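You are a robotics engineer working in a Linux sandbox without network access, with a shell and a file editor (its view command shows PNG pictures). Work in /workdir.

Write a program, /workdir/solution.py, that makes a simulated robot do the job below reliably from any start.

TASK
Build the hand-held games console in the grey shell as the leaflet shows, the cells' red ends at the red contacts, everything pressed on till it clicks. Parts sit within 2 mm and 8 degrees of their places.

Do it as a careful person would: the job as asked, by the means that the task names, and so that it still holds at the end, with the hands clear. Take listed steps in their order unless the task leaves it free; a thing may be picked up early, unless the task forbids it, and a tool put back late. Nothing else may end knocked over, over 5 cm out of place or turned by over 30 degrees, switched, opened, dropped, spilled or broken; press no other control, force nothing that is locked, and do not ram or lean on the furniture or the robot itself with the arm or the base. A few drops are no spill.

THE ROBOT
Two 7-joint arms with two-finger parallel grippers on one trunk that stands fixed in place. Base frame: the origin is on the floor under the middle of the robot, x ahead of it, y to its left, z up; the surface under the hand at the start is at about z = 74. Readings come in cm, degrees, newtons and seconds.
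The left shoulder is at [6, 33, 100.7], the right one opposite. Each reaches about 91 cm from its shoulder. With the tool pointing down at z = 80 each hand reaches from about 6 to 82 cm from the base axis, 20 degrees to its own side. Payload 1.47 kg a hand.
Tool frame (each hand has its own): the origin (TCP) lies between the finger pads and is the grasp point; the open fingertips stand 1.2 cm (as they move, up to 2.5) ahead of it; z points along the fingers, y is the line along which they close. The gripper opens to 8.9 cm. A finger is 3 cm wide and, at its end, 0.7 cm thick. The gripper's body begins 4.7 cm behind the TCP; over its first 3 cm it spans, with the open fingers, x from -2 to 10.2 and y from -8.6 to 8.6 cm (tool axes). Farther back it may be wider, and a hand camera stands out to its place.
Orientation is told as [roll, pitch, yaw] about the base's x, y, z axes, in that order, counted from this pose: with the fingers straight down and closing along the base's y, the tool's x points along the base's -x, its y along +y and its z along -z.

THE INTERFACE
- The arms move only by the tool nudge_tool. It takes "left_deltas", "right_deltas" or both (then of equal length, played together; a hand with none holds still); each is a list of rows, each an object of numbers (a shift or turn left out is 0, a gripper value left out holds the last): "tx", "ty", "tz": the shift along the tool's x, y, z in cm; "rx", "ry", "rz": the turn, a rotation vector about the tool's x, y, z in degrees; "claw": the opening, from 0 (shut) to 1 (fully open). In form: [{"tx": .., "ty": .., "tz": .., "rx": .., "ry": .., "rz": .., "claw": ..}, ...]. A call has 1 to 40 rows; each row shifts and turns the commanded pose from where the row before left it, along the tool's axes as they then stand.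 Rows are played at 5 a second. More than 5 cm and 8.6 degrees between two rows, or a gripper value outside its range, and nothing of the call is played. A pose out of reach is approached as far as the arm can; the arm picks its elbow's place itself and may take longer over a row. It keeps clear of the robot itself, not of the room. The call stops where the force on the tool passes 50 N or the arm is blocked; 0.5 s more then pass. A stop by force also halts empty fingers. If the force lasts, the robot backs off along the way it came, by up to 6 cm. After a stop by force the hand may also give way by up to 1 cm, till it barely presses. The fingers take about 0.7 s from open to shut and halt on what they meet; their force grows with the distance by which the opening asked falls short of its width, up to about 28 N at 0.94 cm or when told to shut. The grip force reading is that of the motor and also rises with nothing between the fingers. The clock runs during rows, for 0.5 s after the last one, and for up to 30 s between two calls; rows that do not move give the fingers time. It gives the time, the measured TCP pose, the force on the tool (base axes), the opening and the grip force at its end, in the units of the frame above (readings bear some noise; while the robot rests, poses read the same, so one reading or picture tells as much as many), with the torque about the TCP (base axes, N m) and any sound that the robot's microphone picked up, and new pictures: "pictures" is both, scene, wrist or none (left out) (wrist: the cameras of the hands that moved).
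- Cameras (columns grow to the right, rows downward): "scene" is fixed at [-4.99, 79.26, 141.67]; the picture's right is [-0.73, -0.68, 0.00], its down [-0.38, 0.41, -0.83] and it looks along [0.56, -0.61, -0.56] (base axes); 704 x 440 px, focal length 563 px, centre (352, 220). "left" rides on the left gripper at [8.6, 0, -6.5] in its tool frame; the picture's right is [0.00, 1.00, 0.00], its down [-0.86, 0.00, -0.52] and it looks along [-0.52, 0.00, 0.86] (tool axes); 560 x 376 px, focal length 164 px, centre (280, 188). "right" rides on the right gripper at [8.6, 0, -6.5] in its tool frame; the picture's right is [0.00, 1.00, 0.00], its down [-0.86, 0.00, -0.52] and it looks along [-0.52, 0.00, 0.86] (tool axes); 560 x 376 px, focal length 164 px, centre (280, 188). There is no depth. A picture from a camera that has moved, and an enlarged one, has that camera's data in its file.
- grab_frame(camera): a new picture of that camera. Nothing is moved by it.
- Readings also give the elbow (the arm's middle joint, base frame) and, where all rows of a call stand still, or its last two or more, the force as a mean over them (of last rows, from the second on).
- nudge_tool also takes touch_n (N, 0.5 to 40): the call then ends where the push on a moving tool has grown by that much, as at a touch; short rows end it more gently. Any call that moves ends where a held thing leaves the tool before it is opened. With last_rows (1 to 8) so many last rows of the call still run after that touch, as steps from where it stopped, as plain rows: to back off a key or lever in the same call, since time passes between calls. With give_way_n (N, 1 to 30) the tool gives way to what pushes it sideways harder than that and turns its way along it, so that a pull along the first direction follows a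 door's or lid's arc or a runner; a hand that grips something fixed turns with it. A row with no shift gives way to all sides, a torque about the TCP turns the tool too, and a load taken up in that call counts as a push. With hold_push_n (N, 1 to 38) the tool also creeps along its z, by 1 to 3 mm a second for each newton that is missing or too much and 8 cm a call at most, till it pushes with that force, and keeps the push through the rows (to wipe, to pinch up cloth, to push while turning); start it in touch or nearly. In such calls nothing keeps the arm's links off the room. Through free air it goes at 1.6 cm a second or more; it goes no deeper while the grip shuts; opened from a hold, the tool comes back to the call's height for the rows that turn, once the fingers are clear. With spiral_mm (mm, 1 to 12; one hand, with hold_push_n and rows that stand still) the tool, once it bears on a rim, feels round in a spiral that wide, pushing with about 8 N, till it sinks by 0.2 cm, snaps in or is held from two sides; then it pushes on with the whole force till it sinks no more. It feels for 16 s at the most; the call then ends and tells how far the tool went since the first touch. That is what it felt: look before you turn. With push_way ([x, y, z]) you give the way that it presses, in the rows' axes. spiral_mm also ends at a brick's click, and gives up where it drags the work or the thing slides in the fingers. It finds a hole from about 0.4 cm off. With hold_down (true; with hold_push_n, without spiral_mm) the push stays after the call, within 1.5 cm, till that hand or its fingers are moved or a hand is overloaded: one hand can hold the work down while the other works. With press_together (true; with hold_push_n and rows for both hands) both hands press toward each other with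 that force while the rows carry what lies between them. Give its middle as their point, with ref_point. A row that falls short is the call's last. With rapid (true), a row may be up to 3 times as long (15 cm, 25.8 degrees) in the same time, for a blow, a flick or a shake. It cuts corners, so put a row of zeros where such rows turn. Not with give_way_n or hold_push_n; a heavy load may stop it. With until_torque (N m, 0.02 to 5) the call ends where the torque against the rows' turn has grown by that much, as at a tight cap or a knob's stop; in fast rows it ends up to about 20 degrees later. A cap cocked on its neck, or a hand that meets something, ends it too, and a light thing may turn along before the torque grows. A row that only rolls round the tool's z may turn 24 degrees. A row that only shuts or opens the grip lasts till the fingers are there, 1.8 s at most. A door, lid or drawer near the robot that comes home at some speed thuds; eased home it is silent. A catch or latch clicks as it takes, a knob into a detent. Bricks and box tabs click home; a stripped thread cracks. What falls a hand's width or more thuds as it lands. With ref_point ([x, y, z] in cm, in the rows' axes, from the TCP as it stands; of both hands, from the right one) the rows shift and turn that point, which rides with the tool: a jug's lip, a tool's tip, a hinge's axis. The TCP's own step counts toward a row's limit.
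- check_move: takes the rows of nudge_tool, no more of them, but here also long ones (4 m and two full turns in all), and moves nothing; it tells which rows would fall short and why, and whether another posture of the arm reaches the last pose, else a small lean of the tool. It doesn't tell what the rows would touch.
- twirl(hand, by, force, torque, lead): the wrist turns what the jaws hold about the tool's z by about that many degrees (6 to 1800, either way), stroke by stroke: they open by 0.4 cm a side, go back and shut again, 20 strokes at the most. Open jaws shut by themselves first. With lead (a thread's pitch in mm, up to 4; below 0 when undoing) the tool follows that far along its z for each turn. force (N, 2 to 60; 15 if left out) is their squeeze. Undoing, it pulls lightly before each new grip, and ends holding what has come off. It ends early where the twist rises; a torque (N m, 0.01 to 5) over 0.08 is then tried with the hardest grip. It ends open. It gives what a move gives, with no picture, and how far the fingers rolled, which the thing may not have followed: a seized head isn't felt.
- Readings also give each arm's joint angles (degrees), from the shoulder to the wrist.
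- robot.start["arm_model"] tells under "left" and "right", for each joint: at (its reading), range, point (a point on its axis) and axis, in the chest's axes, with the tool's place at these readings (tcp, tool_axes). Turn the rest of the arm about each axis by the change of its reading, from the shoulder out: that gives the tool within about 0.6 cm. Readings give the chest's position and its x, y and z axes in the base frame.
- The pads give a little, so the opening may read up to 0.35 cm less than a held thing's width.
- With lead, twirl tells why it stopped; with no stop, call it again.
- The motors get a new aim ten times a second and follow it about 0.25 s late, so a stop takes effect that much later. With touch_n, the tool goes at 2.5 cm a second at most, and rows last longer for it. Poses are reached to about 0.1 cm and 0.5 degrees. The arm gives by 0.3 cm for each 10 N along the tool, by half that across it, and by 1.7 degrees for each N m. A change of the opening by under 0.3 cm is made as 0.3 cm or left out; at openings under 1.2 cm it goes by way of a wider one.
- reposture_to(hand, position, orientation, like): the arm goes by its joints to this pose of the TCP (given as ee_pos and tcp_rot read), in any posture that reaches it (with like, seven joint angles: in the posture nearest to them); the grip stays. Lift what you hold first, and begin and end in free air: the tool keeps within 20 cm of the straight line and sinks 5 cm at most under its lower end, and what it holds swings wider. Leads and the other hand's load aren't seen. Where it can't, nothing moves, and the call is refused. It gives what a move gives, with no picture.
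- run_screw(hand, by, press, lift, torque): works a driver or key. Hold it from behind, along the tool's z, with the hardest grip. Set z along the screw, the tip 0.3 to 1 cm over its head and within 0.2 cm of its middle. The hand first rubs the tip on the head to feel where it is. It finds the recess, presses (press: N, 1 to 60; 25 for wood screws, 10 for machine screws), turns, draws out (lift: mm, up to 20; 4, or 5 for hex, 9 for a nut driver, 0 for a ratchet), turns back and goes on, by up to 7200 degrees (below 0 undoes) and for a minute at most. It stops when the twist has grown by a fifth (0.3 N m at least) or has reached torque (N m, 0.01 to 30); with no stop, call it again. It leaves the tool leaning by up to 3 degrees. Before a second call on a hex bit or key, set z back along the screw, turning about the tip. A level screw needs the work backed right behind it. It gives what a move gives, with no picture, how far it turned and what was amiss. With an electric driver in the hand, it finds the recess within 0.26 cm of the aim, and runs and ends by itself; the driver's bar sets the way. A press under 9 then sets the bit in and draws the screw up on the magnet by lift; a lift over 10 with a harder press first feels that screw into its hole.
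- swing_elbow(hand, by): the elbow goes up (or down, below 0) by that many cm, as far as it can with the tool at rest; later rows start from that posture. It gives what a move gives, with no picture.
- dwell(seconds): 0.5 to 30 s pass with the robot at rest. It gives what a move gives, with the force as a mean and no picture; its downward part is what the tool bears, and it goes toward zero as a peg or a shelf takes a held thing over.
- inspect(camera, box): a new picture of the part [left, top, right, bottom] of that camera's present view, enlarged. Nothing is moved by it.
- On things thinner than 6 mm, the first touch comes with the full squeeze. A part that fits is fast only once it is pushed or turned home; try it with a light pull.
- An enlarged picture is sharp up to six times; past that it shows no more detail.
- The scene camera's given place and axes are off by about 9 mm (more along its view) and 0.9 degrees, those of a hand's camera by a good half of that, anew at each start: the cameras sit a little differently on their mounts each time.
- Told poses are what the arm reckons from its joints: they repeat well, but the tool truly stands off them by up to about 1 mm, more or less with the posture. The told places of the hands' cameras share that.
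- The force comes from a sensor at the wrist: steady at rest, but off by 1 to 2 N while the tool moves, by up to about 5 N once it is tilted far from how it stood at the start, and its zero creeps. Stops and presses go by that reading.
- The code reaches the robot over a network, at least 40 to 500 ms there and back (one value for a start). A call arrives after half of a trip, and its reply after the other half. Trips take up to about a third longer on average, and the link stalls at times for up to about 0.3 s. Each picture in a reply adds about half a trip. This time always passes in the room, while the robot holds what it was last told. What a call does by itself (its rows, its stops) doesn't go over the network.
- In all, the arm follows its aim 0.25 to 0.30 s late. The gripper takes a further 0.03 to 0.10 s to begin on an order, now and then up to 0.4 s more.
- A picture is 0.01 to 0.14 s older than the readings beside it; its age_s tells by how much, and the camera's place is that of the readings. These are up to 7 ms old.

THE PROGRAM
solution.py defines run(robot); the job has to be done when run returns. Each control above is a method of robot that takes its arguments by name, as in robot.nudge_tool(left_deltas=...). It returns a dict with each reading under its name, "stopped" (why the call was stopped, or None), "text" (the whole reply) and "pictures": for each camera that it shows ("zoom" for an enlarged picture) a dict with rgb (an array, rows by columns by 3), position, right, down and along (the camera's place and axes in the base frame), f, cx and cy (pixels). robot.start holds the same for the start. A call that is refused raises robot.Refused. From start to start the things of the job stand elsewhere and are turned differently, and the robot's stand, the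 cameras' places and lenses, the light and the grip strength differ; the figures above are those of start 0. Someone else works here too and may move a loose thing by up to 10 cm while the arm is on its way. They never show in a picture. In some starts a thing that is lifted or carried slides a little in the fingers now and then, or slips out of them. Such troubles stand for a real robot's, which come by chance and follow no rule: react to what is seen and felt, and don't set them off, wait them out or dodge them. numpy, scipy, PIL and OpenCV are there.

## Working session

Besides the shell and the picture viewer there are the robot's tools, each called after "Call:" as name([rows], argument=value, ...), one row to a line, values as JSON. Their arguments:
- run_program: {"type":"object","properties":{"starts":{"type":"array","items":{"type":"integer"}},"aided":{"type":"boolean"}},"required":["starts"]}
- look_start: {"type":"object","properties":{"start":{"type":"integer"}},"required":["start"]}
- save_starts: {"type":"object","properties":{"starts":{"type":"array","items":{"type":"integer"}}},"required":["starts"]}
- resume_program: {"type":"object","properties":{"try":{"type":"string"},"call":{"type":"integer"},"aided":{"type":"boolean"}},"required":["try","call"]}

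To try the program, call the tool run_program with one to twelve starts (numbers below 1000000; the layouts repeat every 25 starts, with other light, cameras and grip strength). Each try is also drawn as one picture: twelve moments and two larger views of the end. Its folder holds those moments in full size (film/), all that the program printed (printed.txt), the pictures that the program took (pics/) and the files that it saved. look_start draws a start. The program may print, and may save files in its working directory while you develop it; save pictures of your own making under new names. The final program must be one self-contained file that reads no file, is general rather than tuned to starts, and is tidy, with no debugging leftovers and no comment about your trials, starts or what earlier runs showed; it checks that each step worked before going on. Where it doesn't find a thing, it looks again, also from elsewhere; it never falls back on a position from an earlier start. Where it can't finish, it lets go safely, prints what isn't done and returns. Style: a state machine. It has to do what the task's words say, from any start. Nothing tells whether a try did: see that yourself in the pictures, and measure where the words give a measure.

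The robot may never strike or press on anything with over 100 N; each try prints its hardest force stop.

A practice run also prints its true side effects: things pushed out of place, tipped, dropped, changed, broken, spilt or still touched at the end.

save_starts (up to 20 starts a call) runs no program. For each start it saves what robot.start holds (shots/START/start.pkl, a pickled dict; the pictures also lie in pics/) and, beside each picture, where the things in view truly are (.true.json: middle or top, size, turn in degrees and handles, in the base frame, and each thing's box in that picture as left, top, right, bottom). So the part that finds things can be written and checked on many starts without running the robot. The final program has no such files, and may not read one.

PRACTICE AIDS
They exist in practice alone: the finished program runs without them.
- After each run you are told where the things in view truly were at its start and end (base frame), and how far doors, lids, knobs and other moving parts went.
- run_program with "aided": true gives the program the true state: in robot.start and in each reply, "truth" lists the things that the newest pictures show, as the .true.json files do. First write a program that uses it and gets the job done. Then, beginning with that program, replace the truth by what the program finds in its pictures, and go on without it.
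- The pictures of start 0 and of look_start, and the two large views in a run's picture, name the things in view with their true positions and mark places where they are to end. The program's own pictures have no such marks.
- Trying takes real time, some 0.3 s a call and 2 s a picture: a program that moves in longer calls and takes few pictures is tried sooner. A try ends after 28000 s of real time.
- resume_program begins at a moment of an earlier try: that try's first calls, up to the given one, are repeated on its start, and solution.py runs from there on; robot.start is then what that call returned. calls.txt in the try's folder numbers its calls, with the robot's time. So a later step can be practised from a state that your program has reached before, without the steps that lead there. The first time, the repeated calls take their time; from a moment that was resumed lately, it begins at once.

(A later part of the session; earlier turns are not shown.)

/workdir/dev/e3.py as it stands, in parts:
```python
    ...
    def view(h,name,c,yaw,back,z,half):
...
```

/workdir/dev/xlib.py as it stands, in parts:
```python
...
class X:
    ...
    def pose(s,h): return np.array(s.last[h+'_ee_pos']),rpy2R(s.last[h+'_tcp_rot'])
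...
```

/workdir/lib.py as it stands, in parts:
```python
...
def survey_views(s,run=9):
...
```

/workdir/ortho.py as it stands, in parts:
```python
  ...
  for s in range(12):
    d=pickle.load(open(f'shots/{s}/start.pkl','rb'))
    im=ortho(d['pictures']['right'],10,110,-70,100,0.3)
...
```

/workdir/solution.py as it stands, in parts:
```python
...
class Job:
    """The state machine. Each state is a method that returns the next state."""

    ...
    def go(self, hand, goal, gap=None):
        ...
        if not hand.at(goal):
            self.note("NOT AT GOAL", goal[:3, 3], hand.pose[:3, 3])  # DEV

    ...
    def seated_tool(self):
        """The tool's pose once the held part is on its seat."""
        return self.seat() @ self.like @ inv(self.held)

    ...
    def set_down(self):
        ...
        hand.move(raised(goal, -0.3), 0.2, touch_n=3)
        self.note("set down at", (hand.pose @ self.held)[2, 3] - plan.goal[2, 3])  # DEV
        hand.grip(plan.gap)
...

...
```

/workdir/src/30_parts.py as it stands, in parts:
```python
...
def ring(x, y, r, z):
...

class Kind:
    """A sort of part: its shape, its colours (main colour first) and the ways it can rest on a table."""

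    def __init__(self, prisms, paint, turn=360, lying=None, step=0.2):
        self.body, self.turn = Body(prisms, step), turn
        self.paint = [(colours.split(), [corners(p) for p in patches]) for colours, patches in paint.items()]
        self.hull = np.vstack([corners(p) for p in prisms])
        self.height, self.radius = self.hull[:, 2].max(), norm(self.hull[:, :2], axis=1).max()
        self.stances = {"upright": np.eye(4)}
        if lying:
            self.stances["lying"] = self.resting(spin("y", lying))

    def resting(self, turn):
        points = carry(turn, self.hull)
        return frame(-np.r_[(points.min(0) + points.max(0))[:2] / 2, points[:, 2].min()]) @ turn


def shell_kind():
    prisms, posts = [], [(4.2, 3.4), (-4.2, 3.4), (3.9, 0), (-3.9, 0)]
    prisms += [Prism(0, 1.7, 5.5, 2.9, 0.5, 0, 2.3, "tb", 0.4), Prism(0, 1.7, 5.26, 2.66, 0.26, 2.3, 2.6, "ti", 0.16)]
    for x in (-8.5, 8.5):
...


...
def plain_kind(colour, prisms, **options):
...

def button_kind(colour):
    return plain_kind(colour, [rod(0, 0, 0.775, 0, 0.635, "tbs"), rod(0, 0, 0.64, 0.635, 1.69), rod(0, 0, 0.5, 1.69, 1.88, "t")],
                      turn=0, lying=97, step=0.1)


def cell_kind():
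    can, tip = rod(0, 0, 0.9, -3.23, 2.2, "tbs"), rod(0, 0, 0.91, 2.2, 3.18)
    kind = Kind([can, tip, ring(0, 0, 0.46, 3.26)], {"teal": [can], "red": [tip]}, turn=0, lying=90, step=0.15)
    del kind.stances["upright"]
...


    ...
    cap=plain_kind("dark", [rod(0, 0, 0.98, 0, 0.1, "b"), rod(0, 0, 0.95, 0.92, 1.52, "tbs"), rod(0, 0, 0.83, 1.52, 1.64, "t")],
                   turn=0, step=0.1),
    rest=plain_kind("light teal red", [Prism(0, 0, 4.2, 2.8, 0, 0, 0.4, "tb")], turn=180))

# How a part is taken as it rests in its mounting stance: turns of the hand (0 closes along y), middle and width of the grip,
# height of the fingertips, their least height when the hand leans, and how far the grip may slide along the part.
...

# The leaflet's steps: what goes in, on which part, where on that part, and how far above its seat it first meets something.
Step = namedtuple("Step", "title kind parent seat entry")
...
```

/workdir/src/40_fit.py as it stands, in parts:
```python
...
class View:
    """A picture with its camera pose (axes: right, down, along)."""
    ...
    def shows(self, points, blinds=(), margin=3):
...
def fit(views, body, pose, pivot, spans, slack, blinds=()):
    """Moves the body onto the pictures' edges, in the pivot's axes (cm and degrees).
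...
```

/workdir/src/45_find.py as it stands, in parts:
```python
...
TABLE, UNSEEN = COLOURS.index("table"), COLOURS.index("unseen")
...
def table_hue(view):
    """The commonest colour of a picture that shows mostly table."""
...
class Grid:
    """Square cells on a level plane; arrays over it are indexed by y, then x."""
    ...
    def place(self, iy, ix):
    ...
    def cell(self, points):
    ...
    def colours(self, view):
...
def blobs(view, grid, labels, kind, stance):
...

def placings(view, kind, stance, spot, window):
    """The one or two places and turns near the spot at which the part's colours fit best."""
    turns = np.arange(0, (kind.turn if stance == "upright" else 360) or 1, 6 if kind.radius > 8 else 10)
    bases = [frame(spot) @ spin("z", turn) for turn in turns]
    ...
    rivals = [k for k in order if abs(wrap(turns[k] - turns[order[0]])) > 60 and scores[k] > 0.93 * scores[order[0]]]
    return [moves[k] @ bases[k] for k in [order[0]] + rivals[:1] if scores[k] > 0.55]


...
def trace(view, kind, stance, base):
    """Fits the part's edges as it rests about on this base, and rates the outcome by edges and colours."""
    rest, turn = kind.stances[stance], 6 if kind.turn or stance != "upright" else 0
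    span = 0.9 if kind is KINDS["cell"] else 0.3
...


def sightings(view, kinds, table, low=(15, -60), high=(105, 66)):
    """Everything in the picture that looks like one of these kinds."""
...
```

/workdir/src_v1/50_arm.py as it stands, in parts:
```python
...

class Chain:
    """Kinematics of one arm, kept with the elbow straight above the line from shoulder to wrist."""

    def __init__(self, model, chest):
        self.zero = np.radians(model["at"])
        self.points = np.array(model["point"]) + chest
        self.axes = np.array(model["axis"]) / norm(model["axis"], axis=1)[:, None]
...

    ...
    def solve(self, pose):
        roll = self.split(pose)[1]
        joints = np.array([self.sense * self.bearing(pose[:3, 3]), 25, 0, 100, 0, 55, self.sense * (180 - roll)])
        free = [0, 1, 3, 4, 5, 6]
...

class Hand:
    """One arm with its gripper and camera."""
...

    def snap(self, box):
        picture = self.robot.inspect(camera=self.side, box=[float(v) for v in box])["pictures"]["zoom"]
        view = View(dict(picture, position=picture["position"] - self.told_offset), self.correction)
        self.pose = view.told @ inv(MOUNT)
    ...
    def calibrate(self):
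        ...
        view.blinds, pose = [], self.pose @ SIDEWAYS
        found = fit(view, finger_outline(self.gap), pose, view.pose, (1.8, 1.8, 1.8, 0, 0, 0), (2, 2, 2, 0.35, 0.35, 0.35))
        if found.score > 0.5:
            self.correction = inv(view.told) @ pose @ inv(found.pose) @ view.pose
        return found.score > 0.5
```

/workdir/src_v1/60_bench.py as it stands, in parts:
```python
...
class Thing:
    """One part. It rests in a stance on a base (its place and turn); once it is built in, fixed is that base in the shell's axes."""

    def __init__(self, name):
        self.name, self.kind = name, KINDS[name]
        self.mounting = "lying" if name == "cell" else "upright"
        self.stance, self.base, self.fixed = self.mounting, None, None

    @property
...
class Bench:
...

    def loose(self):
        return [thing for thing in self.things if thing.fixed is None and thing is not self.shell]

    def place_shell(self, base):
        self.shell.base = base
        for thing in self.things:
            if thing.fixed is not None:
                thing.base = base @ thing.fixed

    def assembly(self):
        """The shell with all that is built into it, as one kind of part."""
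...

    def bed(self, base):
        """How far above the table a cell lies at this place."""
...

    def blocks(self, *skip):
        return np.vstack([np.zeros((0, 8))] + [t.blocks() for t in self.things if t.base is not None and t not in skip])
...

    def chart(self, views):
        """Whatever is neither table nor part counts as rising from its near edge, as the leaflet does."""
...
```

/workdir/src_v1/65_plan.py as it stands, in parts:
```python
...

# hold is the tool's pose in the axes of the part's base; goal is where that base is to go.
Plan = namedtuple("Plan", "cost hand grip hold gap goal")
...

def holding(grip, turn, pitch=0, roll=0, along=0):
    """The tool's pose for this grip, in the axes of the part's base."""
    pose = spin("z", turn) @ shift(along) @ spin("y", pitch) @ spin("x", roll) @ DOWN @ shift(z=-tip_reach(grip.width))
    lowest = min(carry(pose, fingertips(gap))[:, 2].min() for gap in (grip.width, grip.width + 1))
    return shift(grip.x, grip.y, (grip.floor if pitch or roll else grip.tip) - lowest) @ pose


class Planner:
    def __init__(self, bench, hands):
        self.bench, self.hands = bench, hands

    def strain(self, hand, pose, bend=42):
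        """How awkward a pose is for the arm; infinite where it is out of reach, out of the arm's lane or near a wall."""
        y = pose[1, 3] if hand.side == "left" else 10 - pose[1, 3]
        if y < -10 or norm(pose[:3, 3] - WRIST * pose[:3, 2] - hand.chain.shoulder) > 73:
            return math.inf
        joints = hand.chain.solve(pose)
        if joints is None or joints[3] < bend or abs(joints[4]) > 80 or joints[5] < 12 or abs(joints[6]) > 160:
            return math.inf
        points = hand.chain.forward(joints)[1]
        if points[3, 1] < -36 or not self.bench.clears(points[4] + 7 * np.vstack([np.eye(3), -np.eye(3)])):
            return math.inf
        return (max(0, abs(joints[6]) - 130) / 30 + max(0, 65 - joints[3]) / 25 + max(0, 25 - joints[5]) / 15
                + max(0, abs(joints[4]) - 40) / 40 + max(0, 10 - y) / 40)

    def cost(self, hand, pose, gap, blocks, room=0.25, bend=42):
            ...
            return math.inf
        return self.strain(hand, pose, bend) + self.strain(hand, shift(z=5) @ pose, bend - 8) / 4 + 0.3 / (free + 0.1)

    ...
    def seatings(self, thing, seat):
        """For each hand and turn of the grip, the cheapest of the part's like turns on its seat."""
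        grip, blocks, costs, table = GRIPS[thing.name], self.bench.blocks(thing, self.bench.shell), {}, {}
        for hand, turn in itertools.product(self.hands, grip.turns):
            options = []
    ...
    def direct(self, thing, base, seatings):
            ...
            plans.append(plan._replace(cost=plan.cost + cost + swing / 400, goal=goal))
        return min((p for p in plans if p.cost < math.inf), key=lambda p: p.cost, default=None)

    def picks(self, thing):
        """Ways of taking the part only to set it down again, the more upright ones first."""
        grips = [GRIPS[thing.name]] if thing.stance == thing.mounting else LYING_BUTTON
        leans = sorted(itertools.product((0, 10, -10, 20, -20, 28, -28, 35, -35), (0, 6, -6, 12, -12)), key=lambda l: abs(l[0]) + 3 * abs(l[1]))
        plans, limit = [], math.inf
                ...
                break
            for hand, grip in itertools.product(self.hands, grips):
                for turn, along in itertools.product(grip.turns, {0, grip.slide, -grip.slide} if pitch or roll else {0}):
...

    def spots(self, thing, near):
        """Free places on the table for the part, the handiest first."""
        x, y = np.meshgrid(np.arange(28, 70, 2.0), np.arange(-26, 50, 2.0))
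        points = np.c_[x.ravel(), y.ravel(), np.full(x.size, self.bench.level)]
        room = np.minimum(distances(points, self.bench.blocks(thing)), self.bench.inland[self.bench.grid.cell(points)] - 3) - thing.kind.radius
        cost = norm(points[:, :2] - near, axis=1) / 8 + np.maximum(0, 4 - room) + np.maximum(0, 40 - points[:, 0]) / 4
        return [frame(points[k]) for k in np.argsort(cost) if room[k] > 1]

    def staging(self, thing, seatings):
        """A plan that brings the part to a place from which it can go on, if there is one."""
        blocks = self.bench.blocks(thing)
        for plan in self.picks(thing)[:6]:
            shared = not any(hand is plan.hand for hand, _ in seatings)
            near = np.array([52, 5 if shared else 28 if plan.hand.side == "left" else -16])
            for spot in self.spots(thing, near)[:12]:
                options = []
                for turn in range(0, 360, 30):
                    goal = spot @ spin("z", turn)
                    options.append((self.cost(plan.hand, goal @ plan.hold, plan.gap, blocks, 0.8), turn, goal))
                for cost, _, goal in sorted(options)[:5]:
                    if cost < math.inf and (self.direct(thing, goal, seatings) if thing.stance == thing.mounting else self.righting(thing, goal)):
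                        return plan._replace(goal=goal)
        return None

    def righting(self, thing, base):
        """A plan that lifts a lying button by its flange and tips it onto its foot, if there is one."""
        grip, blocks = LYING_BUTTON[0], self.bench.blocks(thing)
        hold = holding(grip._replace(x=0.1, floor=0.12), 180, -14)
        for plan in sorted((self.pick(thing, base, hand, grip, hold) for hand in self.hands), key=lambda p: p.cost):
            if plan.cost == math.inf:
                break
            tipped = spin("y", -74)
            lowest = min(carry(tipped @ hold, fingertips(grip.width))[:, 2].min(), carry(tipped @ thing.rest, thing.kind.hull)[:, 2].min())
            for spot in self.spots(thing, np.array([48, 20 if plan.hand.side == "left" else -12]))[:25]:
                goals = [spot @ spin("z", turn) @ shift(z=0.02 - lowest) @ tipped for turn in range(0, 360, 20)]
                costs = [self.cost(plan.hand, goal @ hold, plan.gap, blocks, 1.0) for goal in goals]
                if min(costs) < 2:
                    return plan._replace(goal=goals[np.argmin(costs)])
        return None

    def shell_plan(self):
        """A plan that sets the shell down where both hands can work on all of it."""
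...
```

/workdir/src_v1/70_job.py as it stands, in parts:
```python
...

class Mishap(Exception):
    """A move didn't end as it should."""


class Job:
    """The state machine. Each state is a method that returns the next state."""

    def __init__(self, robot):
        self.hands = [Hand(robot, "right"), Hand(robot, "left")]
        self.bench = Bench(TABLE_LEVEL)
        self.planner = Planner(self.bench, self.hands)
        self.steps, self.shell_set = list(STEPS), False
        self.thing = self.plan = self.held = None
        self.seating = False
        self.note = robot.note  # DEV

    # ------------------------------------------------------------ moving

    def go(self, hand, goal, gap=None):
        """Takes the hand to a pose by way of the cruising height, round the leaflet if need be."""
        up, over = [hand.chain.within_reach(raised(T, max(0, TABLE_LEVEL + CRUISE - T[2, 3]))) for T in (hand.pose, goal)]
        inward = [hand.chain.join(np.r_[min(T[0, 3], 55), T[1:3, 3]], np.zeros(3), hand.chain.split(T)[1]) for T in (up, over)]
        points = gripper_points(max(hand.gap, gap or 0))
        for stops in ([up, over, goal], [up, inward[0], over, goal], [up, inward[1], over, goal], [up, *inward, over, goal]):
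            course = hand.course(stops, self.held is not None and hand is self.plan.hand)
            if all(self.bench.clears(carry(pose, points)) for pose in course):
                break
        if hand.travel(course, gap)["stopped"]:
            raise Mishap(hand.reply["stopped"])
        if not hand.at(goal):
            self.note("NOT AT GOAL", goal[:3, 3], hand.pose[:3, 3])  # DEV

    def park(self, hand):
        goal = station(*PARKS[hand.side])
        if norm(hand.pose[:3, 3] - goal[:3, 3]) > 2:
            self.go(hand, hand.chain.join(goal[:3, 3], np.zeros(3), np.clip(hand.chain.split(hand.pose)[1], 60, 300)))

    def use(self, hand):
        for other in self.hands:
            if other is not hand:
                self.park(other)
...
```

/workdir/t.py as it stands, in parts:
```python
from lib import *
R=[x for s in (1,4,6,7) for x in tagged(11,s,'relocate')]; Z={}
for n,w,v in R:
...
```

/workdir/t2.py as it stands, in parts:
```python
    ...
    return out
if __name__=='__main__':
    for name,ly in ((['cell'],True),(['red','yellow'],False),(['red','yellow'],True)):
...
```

```bash
cd /workdir; python - <<'E'
def sub(f,a,b):
    s=open(f).read(); assert s.count(a)==1,(f,a,s.count(a)); open(f,'w').write(s.replace(a,b))
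def between(f,a,b,new):
    s=open(f).read(); i=s.index(a); j=s.index(b,i) if b else len(s); open(f,'w').write(s[:i]+new+s[j:])
f='src/30_parts.py'
between(f,'class Kind:','def shell_kind','''class Kind:
    """A sort of part: its shape, its colours (main colour first), the turn after which it looks the same (0: round),
    and the stances, besides upright, in which it can rest on a table, with their tilts."""

    def __init__(self, prisms, paint, turn=360, step=0.2, **tilts):
        self.body, self.turn = Body(prisms, step), turn
        self.paint = [(colours.split(), [corners(p) for p in patches]) for colours, patches in paint.items()]
        self.hull = np.vstack([corners(p) for p in prisms])
        self.height, self.radius = self.hull[:, 2].max(), norm(self.hull[:, :2], axis=1).max()
        self.stances = dict(upright=np.eye(4), **{stance: self.resting(spin("y", tilt)) for stance, tilt in tilts.items()})

    def resting(self, turn):
        points = carry(turn, self.hull)
        return frame(-np.r_[(points.min(0) + points.max(0))[:2] / 2, points[:, 2].min()]) @ turn

    def period(self, stance):
        return 360 if stance == "lying" else self.turn


''')
between(f,'def button_kind','def cell_kind','''def button_kind(colour):
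    prisms = [rod(0, 0, 0.775, 0, 0.635, "tbs"), rod(0, 0, 0.64, 0.635, 1.69), rod(0, 0, 0.5, 1.69, 1.88, "t"), ring(0, 0, 0.33, 0)]
    return plain_kind(colour, prisms, turn=0, step=0.1, lying=97, inverted=180)


''')
sub(f,'turn=0, lying=90, step=0.15','turn=0, step=0.15, lying=90')
sub(f,'''                   turn=0, step=0.1),''','''                   turn=0, step=0.1, lying=90, inverted=180),''')
between(f,'# How a part is taken','# The leaflet','''# How a part is taken: turns of the hand (0 closes along y), middle and width of the grip, height of the fingertips,
# their least height when the hand leans, and how far the grip may be shifted along the part.
Grip = namedtuple("Grip", "turns x y width tip floor slide", defaults=(0.0,))
ALONG_Y, ALONG_X, ANY_WAY = (0, 180), (90, 270), tuple(range(0, 360, 15))
GRIPS = dict(
    shell=Grip(ALONG_Y, 0, 1.7, 5.8, 0.8, 0.3), cell=Grip(ALONG_Y, 0, 0, 1.82, 0.52, 0.15, 1.0),
    main=Grip(ALONG_Y, -0.2, 0, 3.44, 0.3, 0.2, 0.4), module=Grip(ALONG_Y, 0.2, 0, 2.2, 0.8, 0.74),
    white=Grip(ALONG_X, 0, 1.2, 4.28, 0.42, 0.2), purple=Grip(ALONG_X, 0, 1.2, 4.28, 0.42, 0.2),
    yellow=Grip(ANY_WAY, 0, 0, 1.3, 0.8, 0.3), red=Grip(ANY_WAY, 0, 0, 1.3, 0.8, 0.3), pad=Grip(ANY_WAY, 0, 0, 2.7, 0.78, 0.3),
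    orange=Grip(ALONG_X, 0, 0, 5.6, 0.6, 0.15, 2.0), cream=Grip(ALONG_X, 0, 0, 5.6, 0.6, 0.15, 2.0),
    screen=Grip(ALONG_Y, 0, 0, 5.8, 0.6, 0.15, 2.5), cap=Grip(ANY_WAY, 0, 0, 1.9, 0.55, 0.2))

# Grips for a part that is only moved or tipped over, where these differ from the grip that seats it.
LYING_BUTTON = [Grip(ALONG_Y, -0.45, 0, 1.55, 0.2, 0.12), Grip(ALONG_X, 0, 0, 1.95, 0.2, 0.12)]
INVERTED_BUTTON = [Grip(ANY_WAY, 0, 0, 1.55, 0.8, 0.7)]
SHIFTING_GRIPS = {
    ("yellow", "lying"): LYING_BUTTON, ("yellow", "inverted"): INVERTED_BUTTON,
    ("red", "lying"): LYING_BUTTON, ("red", "inverted"): INVERTED_BUTTON,
    ("cap", "lying"): [Grip(ALONG_Y, -0.1, 0, 1.95, 0.2, 0.12), Grip(ALONG_X, 0, 0, 1.64, 0.2, 0.12)],
    ("cap", "inverted"): [Grip(ANY_WAY, 0, 0, 1.95, 0.2, 0.15)],
    ("module", "upright"): [Grip(ALONG_Y, 0, 0, 3.6, 0.15, 0.1), Grip(ALONG_X, 0, 0, 4.0, 0.15, 0.1)]}

''')
between(f,'# The leaflet',None,'''# The leaflet's steps: what goes in, on which part, where on that part, how far above its seat it first meets something,
# and whether it clicks home (the boards only rest on their pins).
Step = namedtuple("Step", "title kind parent seat entry clicks")
STEPS = [
    Step("left cell", "cell", "shell", shift(-8.5, 0, 0.28) @ spin("z", 90), 2.4, True),
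    Step("right cell", "cell", "shell", shift(8.5, 0, 0.28) @ spin("z", 90), 2.4, True),
    Step("main board", "main", "shell", shift(0, 1.7, 2.3), 0.5, False),
    Step("computer module", "module", "main", shift(0, 0, 0.16), 0.6, True),
    Step("white key board", "white", "shell", shift(-8.5, 0, 2.3), 0.5, False),
    Step("purple key board", "purple", "shell", shift(8.5, 0, 2.3), 0.5, False),
    Step("yellow button", "yellow", "purple", shift(-0.9, -2.1, 0.45), 0.6, True),
    Step("red button", "red", "purple", shift(0.9, -0.7, 0.45), 0.6, True),
    Step("direction pad", "pad", "white", shift(0, -1.6, 0.45), 0.6, True),
    Step("orange grip cover", "orange", "shell", shift(-8.5, 0, 2.3), 2.7, True),
    Step("cream grip cover", "cream", "shell", shift(8.5, 0, 2.3), 2.7, True),
    Step("screen cover", "screen", "shell", shift(0, 1.7, 2.3), 1.9, True),
    Step("left thumb cap", "cap", "white", shift(0, 2.2, 1.95), 0.7, True),
    Step("right thumb cap", "cap", "purple", shift(0, 2.2, 1.95), 0.7, True)]
''')
f='src/45_find.py'
sub(f,'''def placings(view, kind, stance, spot, window):''','''def placings(view, kind, stance, spot, window, least=0.55):''')
sub(f,'''np.arange(0, (kind.turn if stance == "upright" else 360) or 1, 6''','''np.arange(0, kind.period(stance) or 1, 6''')
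sub(f,'if scores[k] > 0.55]','if scores[k] > least]')
sub(f,'''6 if kind.turn or stance != "upright" else 0''','''6 if kind.period(stance) else 0''')
between(f,'def sightings',None,'''def sightings(view, looks, table, low=(15, -60), high=(105, 66)):
    """Everything in the picture that looks like one of these (kind, stance) pairs on the table."""
    grid = Grid(low, high, 0.25, table + 1)
    labels = grid.colours(view)
    rows, columns = np.nonzero(labels != UNSEEN)
    if not len(rows):
        return []
    grid = Grid(grid.place(rows.min(), columns.min())[:2], high, grid.pitch, grid.z)
    labels, seen = labels[rows.min():rows.max() + 1, columns.min():columns.max() + 1], []
    eye = view.pose[:3, 3]
    for kind, stance in looks:
        middle = table + carry(kind.stances[stance], kind.hull)[:, 2].max() / 2
        for seed in blobs(view, grid, labels, kind, stance):
            spot = np.r_[eye[:2] + (seed[:2] - eye[:2]) * (middle - eye[2]) / (seed[2] - eye[2]), table]
            seen += [trace(view, kind, stance, base) for base in placings(view, kind, stance, spot, 0.7 + 0.35 * kind.radius)]
    return seen
''')
f='src/50_arm.py'
sub(f,'''class Chain:
    """Kinematics of one arm, kept with the elbow straight above the line from shoulder to wrist."""

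    def __init__(self, model, chest):
''','''class Chain:
    """Kinematics of one arm, kept with its elbow up and its third joint at the given swivel."""

    def __init__(self, model, chest, swivel):
        self.swivel = swivel
''')
sub(f,'''25, 0, 100, 0, 55, self.sense''','''25, self.swivel, 100, 0, 55, self.sense''')
between(f,'class Hand:','    def snap(','''class Mishap(Exception):
    """A move didn't end as it should."""


class Dropped(Mishap):
    """The held part has left the fingers."""


# What a hand holds: the part, its base in the tool's axes, and the opening of the fingers on it.
Load = namedtuple("Load", "thing base width")


class Hand:
    """One arm with its gripper and camera."""

    def __init__(self, robot, side):
        self.robot, self.side = robot, side
        self.chain = Chain(robot.start["arm_model"][side], np.array(robot.start["chest position"]), -12 if side == "right" else 0)
        self.read(robot.start)
        self.told_offset = robot.start["pictures"][side]["position"] - (self.pose @ MOUNT)[:3, 3]
        self.correction, self.table = None, None
        self.load, self.clicked = None, False

    def read(self, reply):
        turn = Rot.from_euler("xyz", reply[self.side + "_tcp_rot"], degrees=True).as_matrix()
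        self.pose = frame(reply[self.side + "_ee_pos"], turn) @ DOWN
        self.gap, self.joints = reply[self.side + "_finger_gap"], np.array(reply[self.side + "_joint angles"])
        self.force = np.array(reply[self.side + "_wrist_force"])

    def take(self, reply, feeling):
        """Reads the reply to a move; tells whether the move was cut short, which only one that feels its way may be."""
        self.read(reply)
        stopped = reply["stopped"] or ""
        self.clicked |= any(sound in reply.get("heard", "") for sound in ("snap", "click"))
        if self.load and ("left the tool" in stopped or self.gap < self.load.width - 0.6):
            raise Dropped(self.load.thing.name)
        if stopped and not feeling:
            raise Mishap(stopped)
        return bool(stopped)

    def play(self, rows, **feel):
        try:
            return any(self.take(self.robot.nudge_tool(**{self.side + "_deltas": rows[k:k + 40]}, **feel), bool(feel))
                       for k in range(0, len(rows), 40))
        except self.robot.Refused as refusal:
            raise Mishap(str(refusal)) from refusal

    def line(self, start, goal, stride, turn=7.0):
        """Poses along a straight way, rolling the way round that the wrist allows."""
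        (lean0, roll0), (lean1, roll1) = self.chain.split(start), self.chain.split(goal)
        if angle_between(start, goal) < 12:
            roll1 = roll0 + wrap(roll1 - roll0)
        p0, p1 = start[:3, 3], goal[:3, 3]
        swing = abs(roll1 - roll0 + self.chain.bearing(p1) - self.chain.bearing(p0))
        n = math.ceil(max(norm(p1 - p0) / stride, (swing + math.degrees(norm(lean1 - lean0))) / turn, 0.01))
        return [self.chain.join(p0 + t * (p1 - p0), lean0 + t * (lean1 - lean0), roll0 + t * (roll1 - roll0))
                for t in np.arange(1, n + 1) / n]

    def move(self, goal, stride=1.5, gap=None, **feel):
        """Goes straight to the pose; tells whether a touch ended the move."""
        poses, rows = [self.pose, *self.line(self.pose, goal, stride)], []
        for before, after in zip(poses, poses[1:]):
            step = inv(before) @ after
            values = np.r_[step[:3, 3], Rot.from_matrix(step[:3, :3]).as_rotvec(degrees=True)]
            rows.append(dict(zip(("tx", "ty", "tz", "rx", "ry", "rz"), map(float, values))))
        if gap is not None:
            rows[0]["claw"] = min(1.0, gap / FULL_GAP)
        return self.play(rows, **feel)

    def swing(self, goal, clear, splits=3):
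        """Goes to the pose by the joints, which keeps the elbow up, in as many legs as it takes to stay clear."""
        joints = self.chain.solve(goal)
        if joints is None:
            return self.move(goal, 3.0)
        way = (self.chain.forward(self.joints + t * (joints - self.joints))[0] for t in np.linspace(0, 1, 18)[1:-1])
        if splits and not all(map(clear, way)):
            line = self.line(self.pose, goal, 0.5)
            self.swing(line[len(line) // 2], clear, splits - 1)
            return self.swing(goal, clear, splits - 1)
        turn = Rot.from_matrix((goal @ DOWN)[:3, :3]).as_euler("xyz", degrees=True)
        try:
            reply = self.robot.reposture_to(hand=self.side, position=goal[:3, 3].tolist(), orientation=turn.tolist(), like=joints.tolist())
        except self.robot.Refused:
            return self.move(goal, 3.0)
        return self.take(reply, False)

    def near(self, pose, distance, angle):
        return norm(pose[:3, 3] - self.pose[:3, 3]) < distance and angle_between(pose, self.pose) < angle

    def grip(self, gap):
        self.play([{"claw": min(1.0, gap / FULL_GAP)}])

    def push(self, force, **feel):
        self.play([{}] * 5, hold_push_n=force, **feel)

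    def carried(self):
        """Where the held part is."""
        return self.pose @ self.load.base @ self.load.thing.rest

''')
sub(f,'''View(dict(picture, position=picture["position"] - self.told_offset), self.correction)''','''View(dict(picture, position=picture["position"] - self.told_offset), self.correction)''')
sub(f,'self.correction, self.table = None, None','self.correction, self.calibrated, self.table = np.eye(4), False, None')
sub(f,'''found = fit(view, finger_outline''','''found = fit([view], finger_outline''')
sub(f,'''        if found.score > 0.5:
            self.correction = inv(view.told) @ pose @ inv(found.pose) @ view.pose
        return found.score > 0.5
''','''        self.calibrated = found.score > 0.5
        if self.calibrated:
            self.correction = inv(view.told) @ pose @ inv(found.pose) @ view.pose
''')
f='src/60_bench.py'
sub(f,'''        self.stance, self.base, self.fixed = self.mounting, None, None
''','''        self.stances = ["upright", "lying"] if name in ("yellow", "red") else [self.mounting]
        self.stance, self.base, self.fixed, self.lost = self.mounting, None, None, True
''')
E
python - <<'E'
import sys; sys.path.insert(0,'/workdir')
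from lib import *
old=holding(Grip(ALONG_Y,0.1,0,1.57,.2,.12),180,-14); t=carry(old,fingertips(1.57)); print(t[t[:,2].argmin()], carry(old,[[0,0,tip_reach(1.57)]]), np.average(t[:,0],weights=np.exp(-t[:,2]/.5)))
E
```

```text
[ 1.264 -0.785  0.12 ] [[0.1  0.   0.41]] 0.6217309603333325
```

```bash
cd /workdir; python - <<'E'
def sub(f,a,b):
    s=open(f).read(); assert s.count(a)==1,(f,a,s.count(a)); open(f,'w').write(s.replace(a,b))
def between(f,a,b,new):
    s=open(f).read(); i=s.index(a); j=s.index(b,i) if b else len(s); open(f,'w').write(s[:i]+new+s[j:])
f='src/60_bench.py'
sub(f,'''    """One part. It rests in a stance on a base (its place and turn); once it is built in, fixed is that base in the shell's axes."""''',
'''    """One part. It rests in a stance on a base (its place and turn); once it is built in, fixed is that base in the shell's axes.

    A lost part has to be looked for; its base, if any, is where it was last known to be.
    """''')
between(f,'    def loose(self):','    def place_shell','''    def loose(self):
        return [thing for thing in self.things if thing.fixed is None and thing is not self.shell]

    def built(self):
        return [thing for thing in self.things if thing.fixed is not None or thing is self.shell]

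''')
between(f,'    def assembly(self):','    def bed(','''    def looks(self, thing):
        """The kind as which a thing shows; for the shell, that takes in all that is built into it."""
        if thing is not self.shell:
            return thing.kind
        prisms, colours = list(thing.kind.body.prisms), ["dark"]
        for part in self.built()[1:]:
            colours += [colour for names, _ in part.kind.paint for colour in names if colour != "table"]
            if part.stance == "upright":
                x, y, z = part.fixed[:3, 3]
                prisms += [p._replace(x=p.x + x, y=p.y + y, z0=p.z0 + z, z1=p.z1 + z) for p in part.kind.body.prisms]
        return Kind(prisms, {" ".join(colours): prisms})

''')
between(f,'    def blocks(self, *skip):','    def chart(','''    def perched(self, thing):
        """Whether a loose part lies aslant or on top of something."""
        return thing.base[2, 3] > self.level + 0.5 or thing.base[2, 2] < 0.998

    def blocks(self, *skip):
        """The blocks of all things but these; without the shell, what is built into it is left out too."""
        skip = [*skip, *(self.built() if self.shell in skip else [])]
        return np.vstack([np.zeros((0, 8))] + [t.blocks() for t in self.things if t.base is not None and t not in skip])

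    def fence(self):
        """One block round the shell and all that is built into it."""
        if self.shell.base is None:
            return np.zeros((0, 8))
        base, top = self.shell.base, max(thing.blocks()[:, 7].max() for thing in self.built())
        return np.r_[base[:2, 3], base[:2, 0], self.shell.kind.hull.max(0)[:2], 1, top][None]

    def find(self, views, things):
        """Gives each of the things its best sighting on the table where no other thing stands, large ones first."""
        kinds = {thing: self.looks(thing) for thing in things}
        looks = dict.fromkeys((kinds[thing], stance) for thing in things for stance in thing.stances)
        seen = sorted((s for view in views for s in sightings(view, looks, self.level)), key=lambda s: -s.score)
        waiting = sorted(things, key=lambda t: (t.name == "rest", -t.kind.radius))
        while waiting:
            thing = waiting.pop(0)
            blocks = self.blocks(thing, *waiting, *[t for t in self.things if t.lost or {t.name, thing.name} == {"cell", "rest"}])
            sighting = next((s for s in seen if s.kind is kinds[thing] and s.score > 0.62 and distances(s.base[None, :3, 3], blocks)[0] > 0.3), None)
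            thing.lost = sighting is None
            if sighting:
                thing.stance, thing.base = sighting.stance, sighting.base
            if sighting and thing is self.shell:
                self.place_shell(sighting.base)

''')
f='src/65_plan.py'
sub(f,'''# hold is the tool's pose in the axes of the part's base; goal is where that base is to go.''','''# hold is the tool's pose in the axes of the part's base; goal is where that base is to go. Without a grip, the part is raked along.''')
between(f,'def holding(','    def strain(','''def holding(grip, turn, pitch=0, roll=0, along=0):
    """The tool's pose for this grip, in the axes of the part's base. Leaning fingers grip with their low corners."""
    pose = spin("y", pitch) @ spin("x", roll) @ DOWN @ shift(z=-tip_reach(grip.width))
    tips = carry(pose, np.vstack([fingertips(grip.width), fingertips(grip.width + 1)]))
    corner = np.average(tips[:, 0], weights=np.exp(-2 * tips[:, 2]))
    height = (grip.floor if pitch or roll else grip.tip) - tips[:, 2].min()
    return shift(grip.x, grip.y, height) @ spin("z", turn) @ shift(along - corner) @ pose


def shifting_grips(thing):
    return SHIFTING_GRIPS.get((thing.name, thing.stance), [GRIPS[thing.name]])


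def cheapest(plans):
    return min((plan for plan in plans if plan and plan.cost < math.inf), key=lambda plan: plan.cost, default=None)


class Planner:
    """Weighs hands, grips and places. Tool poses that have failed in the present step count against a plan."""

    def __init__(self, bench, hands):
        self.bench, self.hands, self.failed = bench, hands, []

''')
sub(f,'''        if points[3, 1] < -36 or not''','''        if points[3, 1] < -35 or points[4, 1] < -38 or not''')
sub(f,'''        return self.strain(hand, pose, bend) + self.strain(hand, shift(z=5) @ pose, bend - 8) / 4 + 0.3 / (free + 0.1)''',
'''        failures = sum(other is hand and norm(at[:3, 3] - pose[:3, 3]) < 2 and angle_between(at, pose) < 12 for other, at in self.failed)
        return self.strain(hand, pose, bend) + self.strain(hand, shift(z=5) @ pose, bend - 8) / 4 + 0.3 / (free + 0.1) + 3 * failures''')
sub(f,'''        grip, blocks, costs, table = GRIPS[thing.name], self.bench.blocks(thing, self.bench.shell), {}, {}
''','''        grip, costs, table = GRIPS[thing.name], {}, {}
        blocks = np.vstack([self.bench.blocks(thing, self.bench.shell), *(part.blocks() for part in self.bench.built()[1:])])
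''')
sub(f,'''        return min((p for p in plans if p.cost < math.inf), key=lambda p: p.cost, default=None)

    def picks''','''        return cheapest(plans)

    def picks''')
sub(f,'''        grips = [GRIPS[thing.name]] if thing.stance == thing.mounting else LYING_BUTTON
''','')
sub(f,'itertools.product(self.hands, grips)','itertools.product(self.hands, shifting_grips(thing))')
between(f,'    def spots(','    def shell_plan','''    def spots(self, thing, near):
        """Free places on the table for the part, the handiest first."""
        x, y = np.meshgrid(np.arange(28, 70, 2.0), np.arange(-26, 50, 2.0))
        points = np.c_[x.ravel(), y.ravel(), np.full(x.size, self.bench.level)]
        room = np.minimum(distances(points, self.bench.blocks(thing)), self.bench.inland[self.bench.grid.cell(points)] - 3) - thing.kind.radius
        cost = norm(points[:, :2] - near, axis=1) / 8 + np.maximum(0, 4 - room) + np.maximum(0, 40 - points[:, 0]) / 4
        return [frame(points[k]) for k in np.argsort(cost) if room[k] > 1]

    def landings(self, thing, plan, near):
        """The plan with goals on free places, the handiest first."""
        blocks = self.bench.blocks(thing)
        for spot in self.spots(thing, near)[:12]:
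            goals = [spot @ spin("z", turn) for turn in range(0, 360, 30)]
            costs = [self.cost(plan.hand, goal @ plan.hold, plan.gap, blocks, 0.8) for goal in goals]
            yield from (plan._replace(goal=goals[k]) for k in np.argsort(costs)[:5] if costs[k] < math.inf)

    def staging(self, thing, seatings):
        """A plan that brings the part to a place from which it can go on, if there is one."""
        for pick in self.picks(thing)[:6]:
            shared = not any(hand is pick.hand for hand, _ in seatings)
            for plan in self.landings(thing, pick, (52, 5 if shared else 28 if pick.hand.side == "left" else -16)):
                if self.direct(thing, plan.goal, seatings) if thing.stance == thing.mounting else self.tipping(thing, plan.goal):
                    return plan
        return None

    def tipping(self, thing, base):
        """A plan that tips a round part from its head onto its side, or from its side onto its foot, if there is one."""
        grip, blocks = shifting_grips(thing)[0], self.bench.blocks(thing)
        hold, tipped = holding(grip, 180, -14, along=-1.07), spin("y", -74)
        lowest = min(carry(tipped @ hold, fingertips(grip.width))[:, 2].min(), carry(tipped @ thing.rest, thing.kind.hull)[:, 2].min())
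        for plan in sorted((self.pick(thing, base, hand, grip, hold) for hand in self.hands), key=lambda p: p.cost):
            if plan.cost == math.inf:
                break
            for spot in self.spots(thing, (48, 20 if plan.hand.side == "left" else -12))[:25]:
                goals = [spot @ spin("z", turn) @ shift(z=0.02 - lowest) @ tipped for turn in range(0, 360, 20)]
                costs = [self.cost(plan.hand, goal @ hold, plan.gap, blocks, 1.0) for goal in goals]
                if min(costs) < 2:
                    return plan._replace(goal=goals[np.argmin(costs)])
        return None

    def raking(self, thing):
        """A plan that reaches over a far part and draws it nearer across the table, if there is one."""
        bench, centre, plans = self.bench, thing.base[:3, 3], []
        gap = min(2.0, thing.kind.radius - 0.6)
        for hand, aside, pitch in itertools.product(self.hands, (0, 20, -20, 40, -40), (15, 30, 45)):
            axes = frame(centre) @ spin("z", hand.chain.bearing(centre) + aside)
            pull = shift(*-np.clip(norm((centre - hand.chain.shoulder)[:2]) - 66, 6, 14) * axes[:3, 0])
            swept = np.vstack([carry(thing.base, thing.footprint()) + t * pull[:3, 3] for t in np.linspace(0, 1, 12)])
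            room = min(distances(swept, bench.blocks(thing)).min(), bench.inland[bench.grid.cell(swept)].min())
            edge = carry(inv(axes) @ thing.base @ thing.rest, thing.kind.hull)[:, 0].max()
            for beyond in (1, 2, 3, 4) if room > 0.5 else ():
                pose = axes @ holding(Grip((), edge + beyond, 0, gap, 0.15, 0.15), 180, pitch)
                cost = self.cost(hand, pose, gap, bench.blocks(), 0.4) + self.strain(hand, pull @ pose) + abs(aside) / 30 + 1 / room
                plans.append(Plan(3 + cost + beyond / 4, hand, None, inv(thing.base) @ pose, gap, pull @ thing.base))
        return cheapest(plans)

''')
sub(f,'''        return min((p for p in plans if p.cost < math.inf), key=lambda p: p.cost, default=None)
''','''        return cheapest(plans)

    def lookout(self, hands, spot, side):
        """One of these hands and a pose from which its camera sees all round the spot, a little from one side."""
        for hand, (back, lean), aside in itertools.product(hands, ((7, 10), (12, 20), (18, 32)), (0, 40, -40)):
            axes = shift(*spot[:2], self.bench.level) @ spin("z", hand.chain.bearing(spot) + aside)
            pose = axes @ shift(-back, side, 15) @ spin("y", -lean) @ spin("z", 180) @ DOWN
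            if self.cost(hand, pose, FULL_GAP, self.bench.blocks()) < math.inf:
                return hand, pose
        return None, None
''')
E
cat > src/70_job.py <<'E'


# ---------------------------------------------------------------- the job

TABLE_LEVEL, HOVER, PATIENCE = 74.0, 4.0, 70
PARKS = {"left": (42, 48), "right": (44, -32)}
LANES = {"left": (8, 38), "right": (-20,)}
STATIONS = ((42, 0), (53, 10), (66, 26))


def station(x, y, lean=0):
    return shift(x, y, TABLE_LEVEL + 23 - lean / 10) @ spin("y", -lean) @ spin("z", 180) @ DOWN


def raised(pose, height):
    return shift(z=height) @ pose


class Job:
    """The state machine. Each state is a method that returns the next state."""

    def __init__(self, robot):
        self.hands = [Hand(robot, "right"), Hand(robot, "left")]
        self.bench = Bench(TABLE_LEVEL)
        self.planner = Planner(self.bench, self.hands)
        self.steps, self.shell_set = list(STEPS), False
        self.thing, self.plan, self.hand = None, None, self.hands[0]
        self.like = None        # which of its like turns the part takes on its seat; None while it is only being moved
        self.effort = self.surveys = self.misses = self.regrips = 0
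        self.note = robot.note  # DEV

    def run(self):
        state = self.survey
        while state:
            self.effort += 1
            try:
                state = state() if self.effort < PATIENCE else self.give_up()
            except Dropped:
                self.note("DROPPED", self.thing.name)  # DEV
                state = self.note_fall
            except Mishap:
                self.note("MISHAP", sys.exc_info()[1])  # DEV
                state = self.recover

    def progress(self):
        self.effort = self.surveys = self.regrips = 0
        self.planner.failed.clear()

    # ------------------------------------------------------------ moving

    def go(self, hand, goal, gap=None):
        """Takes the hand up, across and down to a pose, low if it holds a part, and round the leaflet if need be."""
        bench, load = self.bench, hand.load
        points, blocks, floor = gripper_points(max(hand.gap, gap or 0)), bench.fence(), 6.0
        if load:
            points, floor = np.vstack([points, carry(load.base @ load.thing.rest, load.thing.kind.hull)]), 3.0
            blocks = blocks[:0] if load.thing is bench.shell else blocks

        def lifted(pose, height):
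            return hand.chain.within_reach(raised(pose, max(0, TABLE_LEVEL + height - carry(pose, points)[:, 2].min())))

        def clear(pose, room=0.3):
            at = carry(pose, points)
            return at[:, 2].min() > TABLE_LEVEL + floor and distances(at, blocks).min() > room and bench.clears(at)

        def routes():
            for inward, height in itertools.product(((), (0,), (1,), (0, 1)), floor + np.array([0.9, 2.5, 4, 7])):
                ends = [lifted(hand.pose, height), lifted(goal, height)]
                nearer = [hand.chain.join(np.r_[min(T[0, 3], 55), T[1:3, 3]], np.zeros(3), hand.chain.split(T)[1]) for T in ends]
                yield [ends[0], *(lifted(nearer[k], height) for k in inward), ends[1]]

        if not hand.near(goal, 2.5, 12):
            route = next((stops for stops in routes() if all(clear(pose, 1.2) for a, b in zip(stops, stops[1:]) for pose in hand.line(a, b, 2, 20))),
                         [lifted(hand.pose, 14), lifted(goal, 14)])
            if not hand.near(route[0], 0.3, 1):
                hand.move(route[0], 1.2)
            for stop in route[1:]:
                hand.swing(stop, clear)
        if not hand.near(goal, 0.3, 1.5):
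            hand.move(goal, 1.0, gap)
        elif gap is not None and abs(gap - hand.gap) > 0.2:
            hand.grip(gap)
        if not hand.near(goal, 0.6, 3):
            self.note("NOT AT GOAL", goal[:3, 3], hand.pose[:3, 3])  # DEV

    def park(self, hand):
        if norm(hand.pose[:3, 3] - station(*PARKS[hand.side])[:3, 3]) > 2:
            self.go(hand, station(*PARKS[hand.side]))

    def use(self, hand):
        """Makes this the working hand and takes the other out of its way."""
        self.park(next(other for other in self.hands if other is not hand))
        self.hand = hand
        return hand

    def let_go(self, gap, rise=3.0):
        self.hand.load = None
        self.hand.grip(gap)
        self.hand.move(self.hand.chain.within_reach(raised(self.hand.pose, rise)), 0.75)

    # ------------------------------------------------------------ seeing

    def relocate(self):
        """Finds the part to be taken again in a close picture; tells whether it is there."""
        thing, kind = self.thing, self.bench.looks(self.thing)
        view = self.hand.look(carry(thing.base @ thing.rest, kind.hull), 1.6)
        if self.bench.perched(thing):
            found = fit([view], kind.body, thing.base @ thing.rest, thing.base, (0.3, 0.3, 0, 0, 0, 3), (0.5, 0.5, 0.1, 2, 2, 4))
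            thing.base = found.pose @ inv(thing.rest)
            self.note("relocate perched", thing.name, round(found.score, 2))  # DEV
            return found.score > 0.35
        starts = [(thing.stance, thing.base), (thing.stance, thing.base @ spin("z", 180))][:1 + (kind.period(thing.stance) == 360)]
        starts += [(stance, base) for stance in thing.stances for base in placings(view, kind, stance, thing.base[:3, 3], 1.5)]
        if thing.name == "cell":
            starts = [(stance, raised(base, TABLE_LEVEL + self.bench.bed(base) - base[2, 3])) for stance, base in starts]
        options = [trace(view, kind, *start) for start in starts]
        found = max(options, key=lambda s: s.score * s.edge)
        self.note("relocate", thing.name, [(s.stance[0], round(s.score, 2), round(s.edge, 2)) for s in options], show(inv(thing.base) @ found.base))  # DEV
        if found.score < 0.55 or found.edge < 0.42:
            return False
        turn, period = heading((inv(thing.base) @ found.base)[:3, 0]), kind.period(found.stance)
        thing.stance, thing.base = found.stance, found.base @ spin("z", -period * round(turn / period) if period else -turn)
        return True

    def measure_hold(self, view):
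        """Measures where the part sits between the fingers; tells whether it is still held as it was taken."""
        hand, thing = self.hand, self.thing
        pivot, square = hand.pose @ shift(z=tip_reach(hand.gap) - 0.6), bool(thing.kind.period(thing.stance))
        found = fit([view], thing.kind.body, hand.carried(), pivot, (0.5, 0.15, 0, 0, 3, 1.5 * square), (0.5, 0.1, 0.01, 0, 0.5, 1.5 * square))
        slid = inv(pivot) @ found.pose @ inv(hand.carried()) @ pivot
        self.note("held", thing.name, round(found.score, 2), found.count, show(slid))  # DEV
        hand.load = hand.load._replace(base=inv(hand.pose) @ found.pose @ inv(thing.rest))
        return found.score > 0.45 and abs(slid[0, 3]) < 0.25 and abs(slid[0, 2]) < 0.05

    def measure_shell(self, view, span, blinds):
        """Measures the assembly round the present seat; tells whether it shows where it is expected."""
        bench, body = self.bench, self.bench.looks(self.bench.shell).body
        for reach in (span, 1.5):
            found = fit([view], body, bench.shell.base, self.seat(), (reach, reach, 0, 0, 0, 5 * reach), (1, 1, 0, 0, 0, 5), blinds)
            self.note("shell", round(found.score, 2), found.count, show(inv(self.seat()) @ found.pose @ inv(bench.shell.base) @ self.seat()))  # DEV
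            if found.score > 0.36:
                bench.place_shell(found.pose)
                return True
        return False

    def seat(self):
        return self.bench.named(self.steps[0].parent).base @ self.steps[0].seat

    def round_seat(self):
        """Points that a picture of the present seat should hold."""
        half = max(4.0, self.thing.kind.radius + 1.5)
        return carry(self.seat(), np.vstack([np.c_[half * CORNERS, np.zeros(4)], carry(self.thing.rest, self.thing.kind.hull)]))

    def seated_tool(self):
        """The tool's pose once the held part is on its seat."""
        return self.seat() @ self.like @ inv(self.hand.load.base)

    def height(self):
        """How far the held part is above its seat."""
        return self.hand.pose[2, 3] - self.seated_tool()[2, 3]

    # ------------------------------------------------------------ states: finding things

    def survey(self):
        """Looks over the whole table, each time from other places."""
        bench, views = self.bench, []
        back, aside = ((0, 0), (4, 6), (2, -5))[self.surveys % 3]
        self.surveys += 1
        for hand in self.hands:
            for lane, y in enumerate(LANES[self.use(hand).side]):
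                for x, lean in STATIONS[::-1 if lane else 1]:
                    self.go(hand, station(x - back, y + aside, lean), FULL_GAP)
                    if not hand.calibrated:
                        hand.calibrate()
                    if hand.table is None:
                        hand.table = table_hue(hand.snap((116, 0, 444, 220)))
                    views.append(hand.snap((95, 0, 465, 248)))
        bench.find(views, [bench.shell, *bench.loose()])
        bench.chart(views)
        for t in bench.things: self.note(t.name, t.stance, t.lost, None if t.base is None else show(t.base))  # DEV
        missing = any(thing.lost for thing in bench.things if thing.name != "rest")
        return self.survey if missing and self.surveys < 2 else self.choose

    def search(self):
        """Looks for a lost thing round where it was, on the table and on top of other things."""
        bench, thing, views = self.bench, self.thing, []
        for side in (-5, 5) if thing.base is not None else ():
            hand, pose = self.planner.lookout(sorted(self.hands, key=lambda h: h is not self.hand), thing.base[:3, 3], side)
            if hand:
                self.go(self.use(hand), pose, FULL_GAP)
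                views.append(hand.look(carry(frame(thing.base[:3, 3]), np.c_[13 * CORNERS, np.zeros(4)])))
        bench.find(views, [thing])
        self.note("search", thing.name, thing.lost, thing.stance, None if thing.base is None else show(thing.base))  # DEV
        if not thing.lost:
            return self.choose
        return self.survey if self.surveys < 3 else self.give_up

    def note_fall(self):
        """The held part has slipped out: it is lost somewhere below the hand, in any stance."""
        hand, thing = self.hand, self.thing
        thing.base = shift(*hand.carried()[:2, 3], TABLE_LEVEL)
        thing.lost, thing.stances, hand.load = True, list(thing.kind.stances), None
        return self.choose

    # ------------------------------------------------------------ states: taking and moving things

    def choose(self):
        """Decides what is done next, with which hand and which grip."""
        bench, planner = self.bench, self.planner
        if not self.steps:
            return self.finish
        parts = [thing for thing in bench.loose() if thing.name == self.steps[0].kind]
        lost = [thing for thing in (bench.shell, *parts) if thing.lost and (thing.base is not None or all(p.lost for p in parts) or thing is bench.shell)]
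        if lost:
            self.thing = lost[0]
            return self.search
        self.like, self.misses = None, 0
        if not self.shell_set:
            self.thing, self.plan = bench.shell, planner.shell_plan()
            self.note("===== shell", self.plan and self.plan.hand.side)  # DEV
            if self.plan:
                return self.approach
        options = []
        for thing in (part for part in parts if not part.lost):
            seatings = planner.seatings(thing, self.seat())
            plan = planner.direct(thing, thing.base, seatings) if thing.stance == thing.mounting and not bench.perched(thing) else None
            options.append((-1 if bench.perched(thing) else plan.cost if plan else math.inf, thing, plan, seatings))
        _, thing, plan, seatings = min(options, key=lambda option: option[0])
        if not seatings and self.shell_set:
            self.shell_set = False
            return self.choose
        if plan:
            self.like = inv(self.seat()) @ plan.goal
        elif thing.stance != thing.mounting:
            plan = planner.tipping(thing, thing.base)
        self.thing, self.plan = thing, plan or cheapest([planner.staging(thing, seatings), planner.raking(thing)])
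        if not self.plan:
            return self.give_up
        self.note("=====", self.steps[0].title, "seat" if self.like is not None else "stage" if self.plan.grip else "rake", self.plan.hand.side, round(self.plan.cost, 1))  # DEV
        return self.approach if self.plan.grip else self.rake

    def approach(self):
        """Brings the open fingers over the part and checks that it lies as planned for."""
        thing, hand = self.thing, self.use(self.plan.hand)
        before, stance = thing.base, thing.stance
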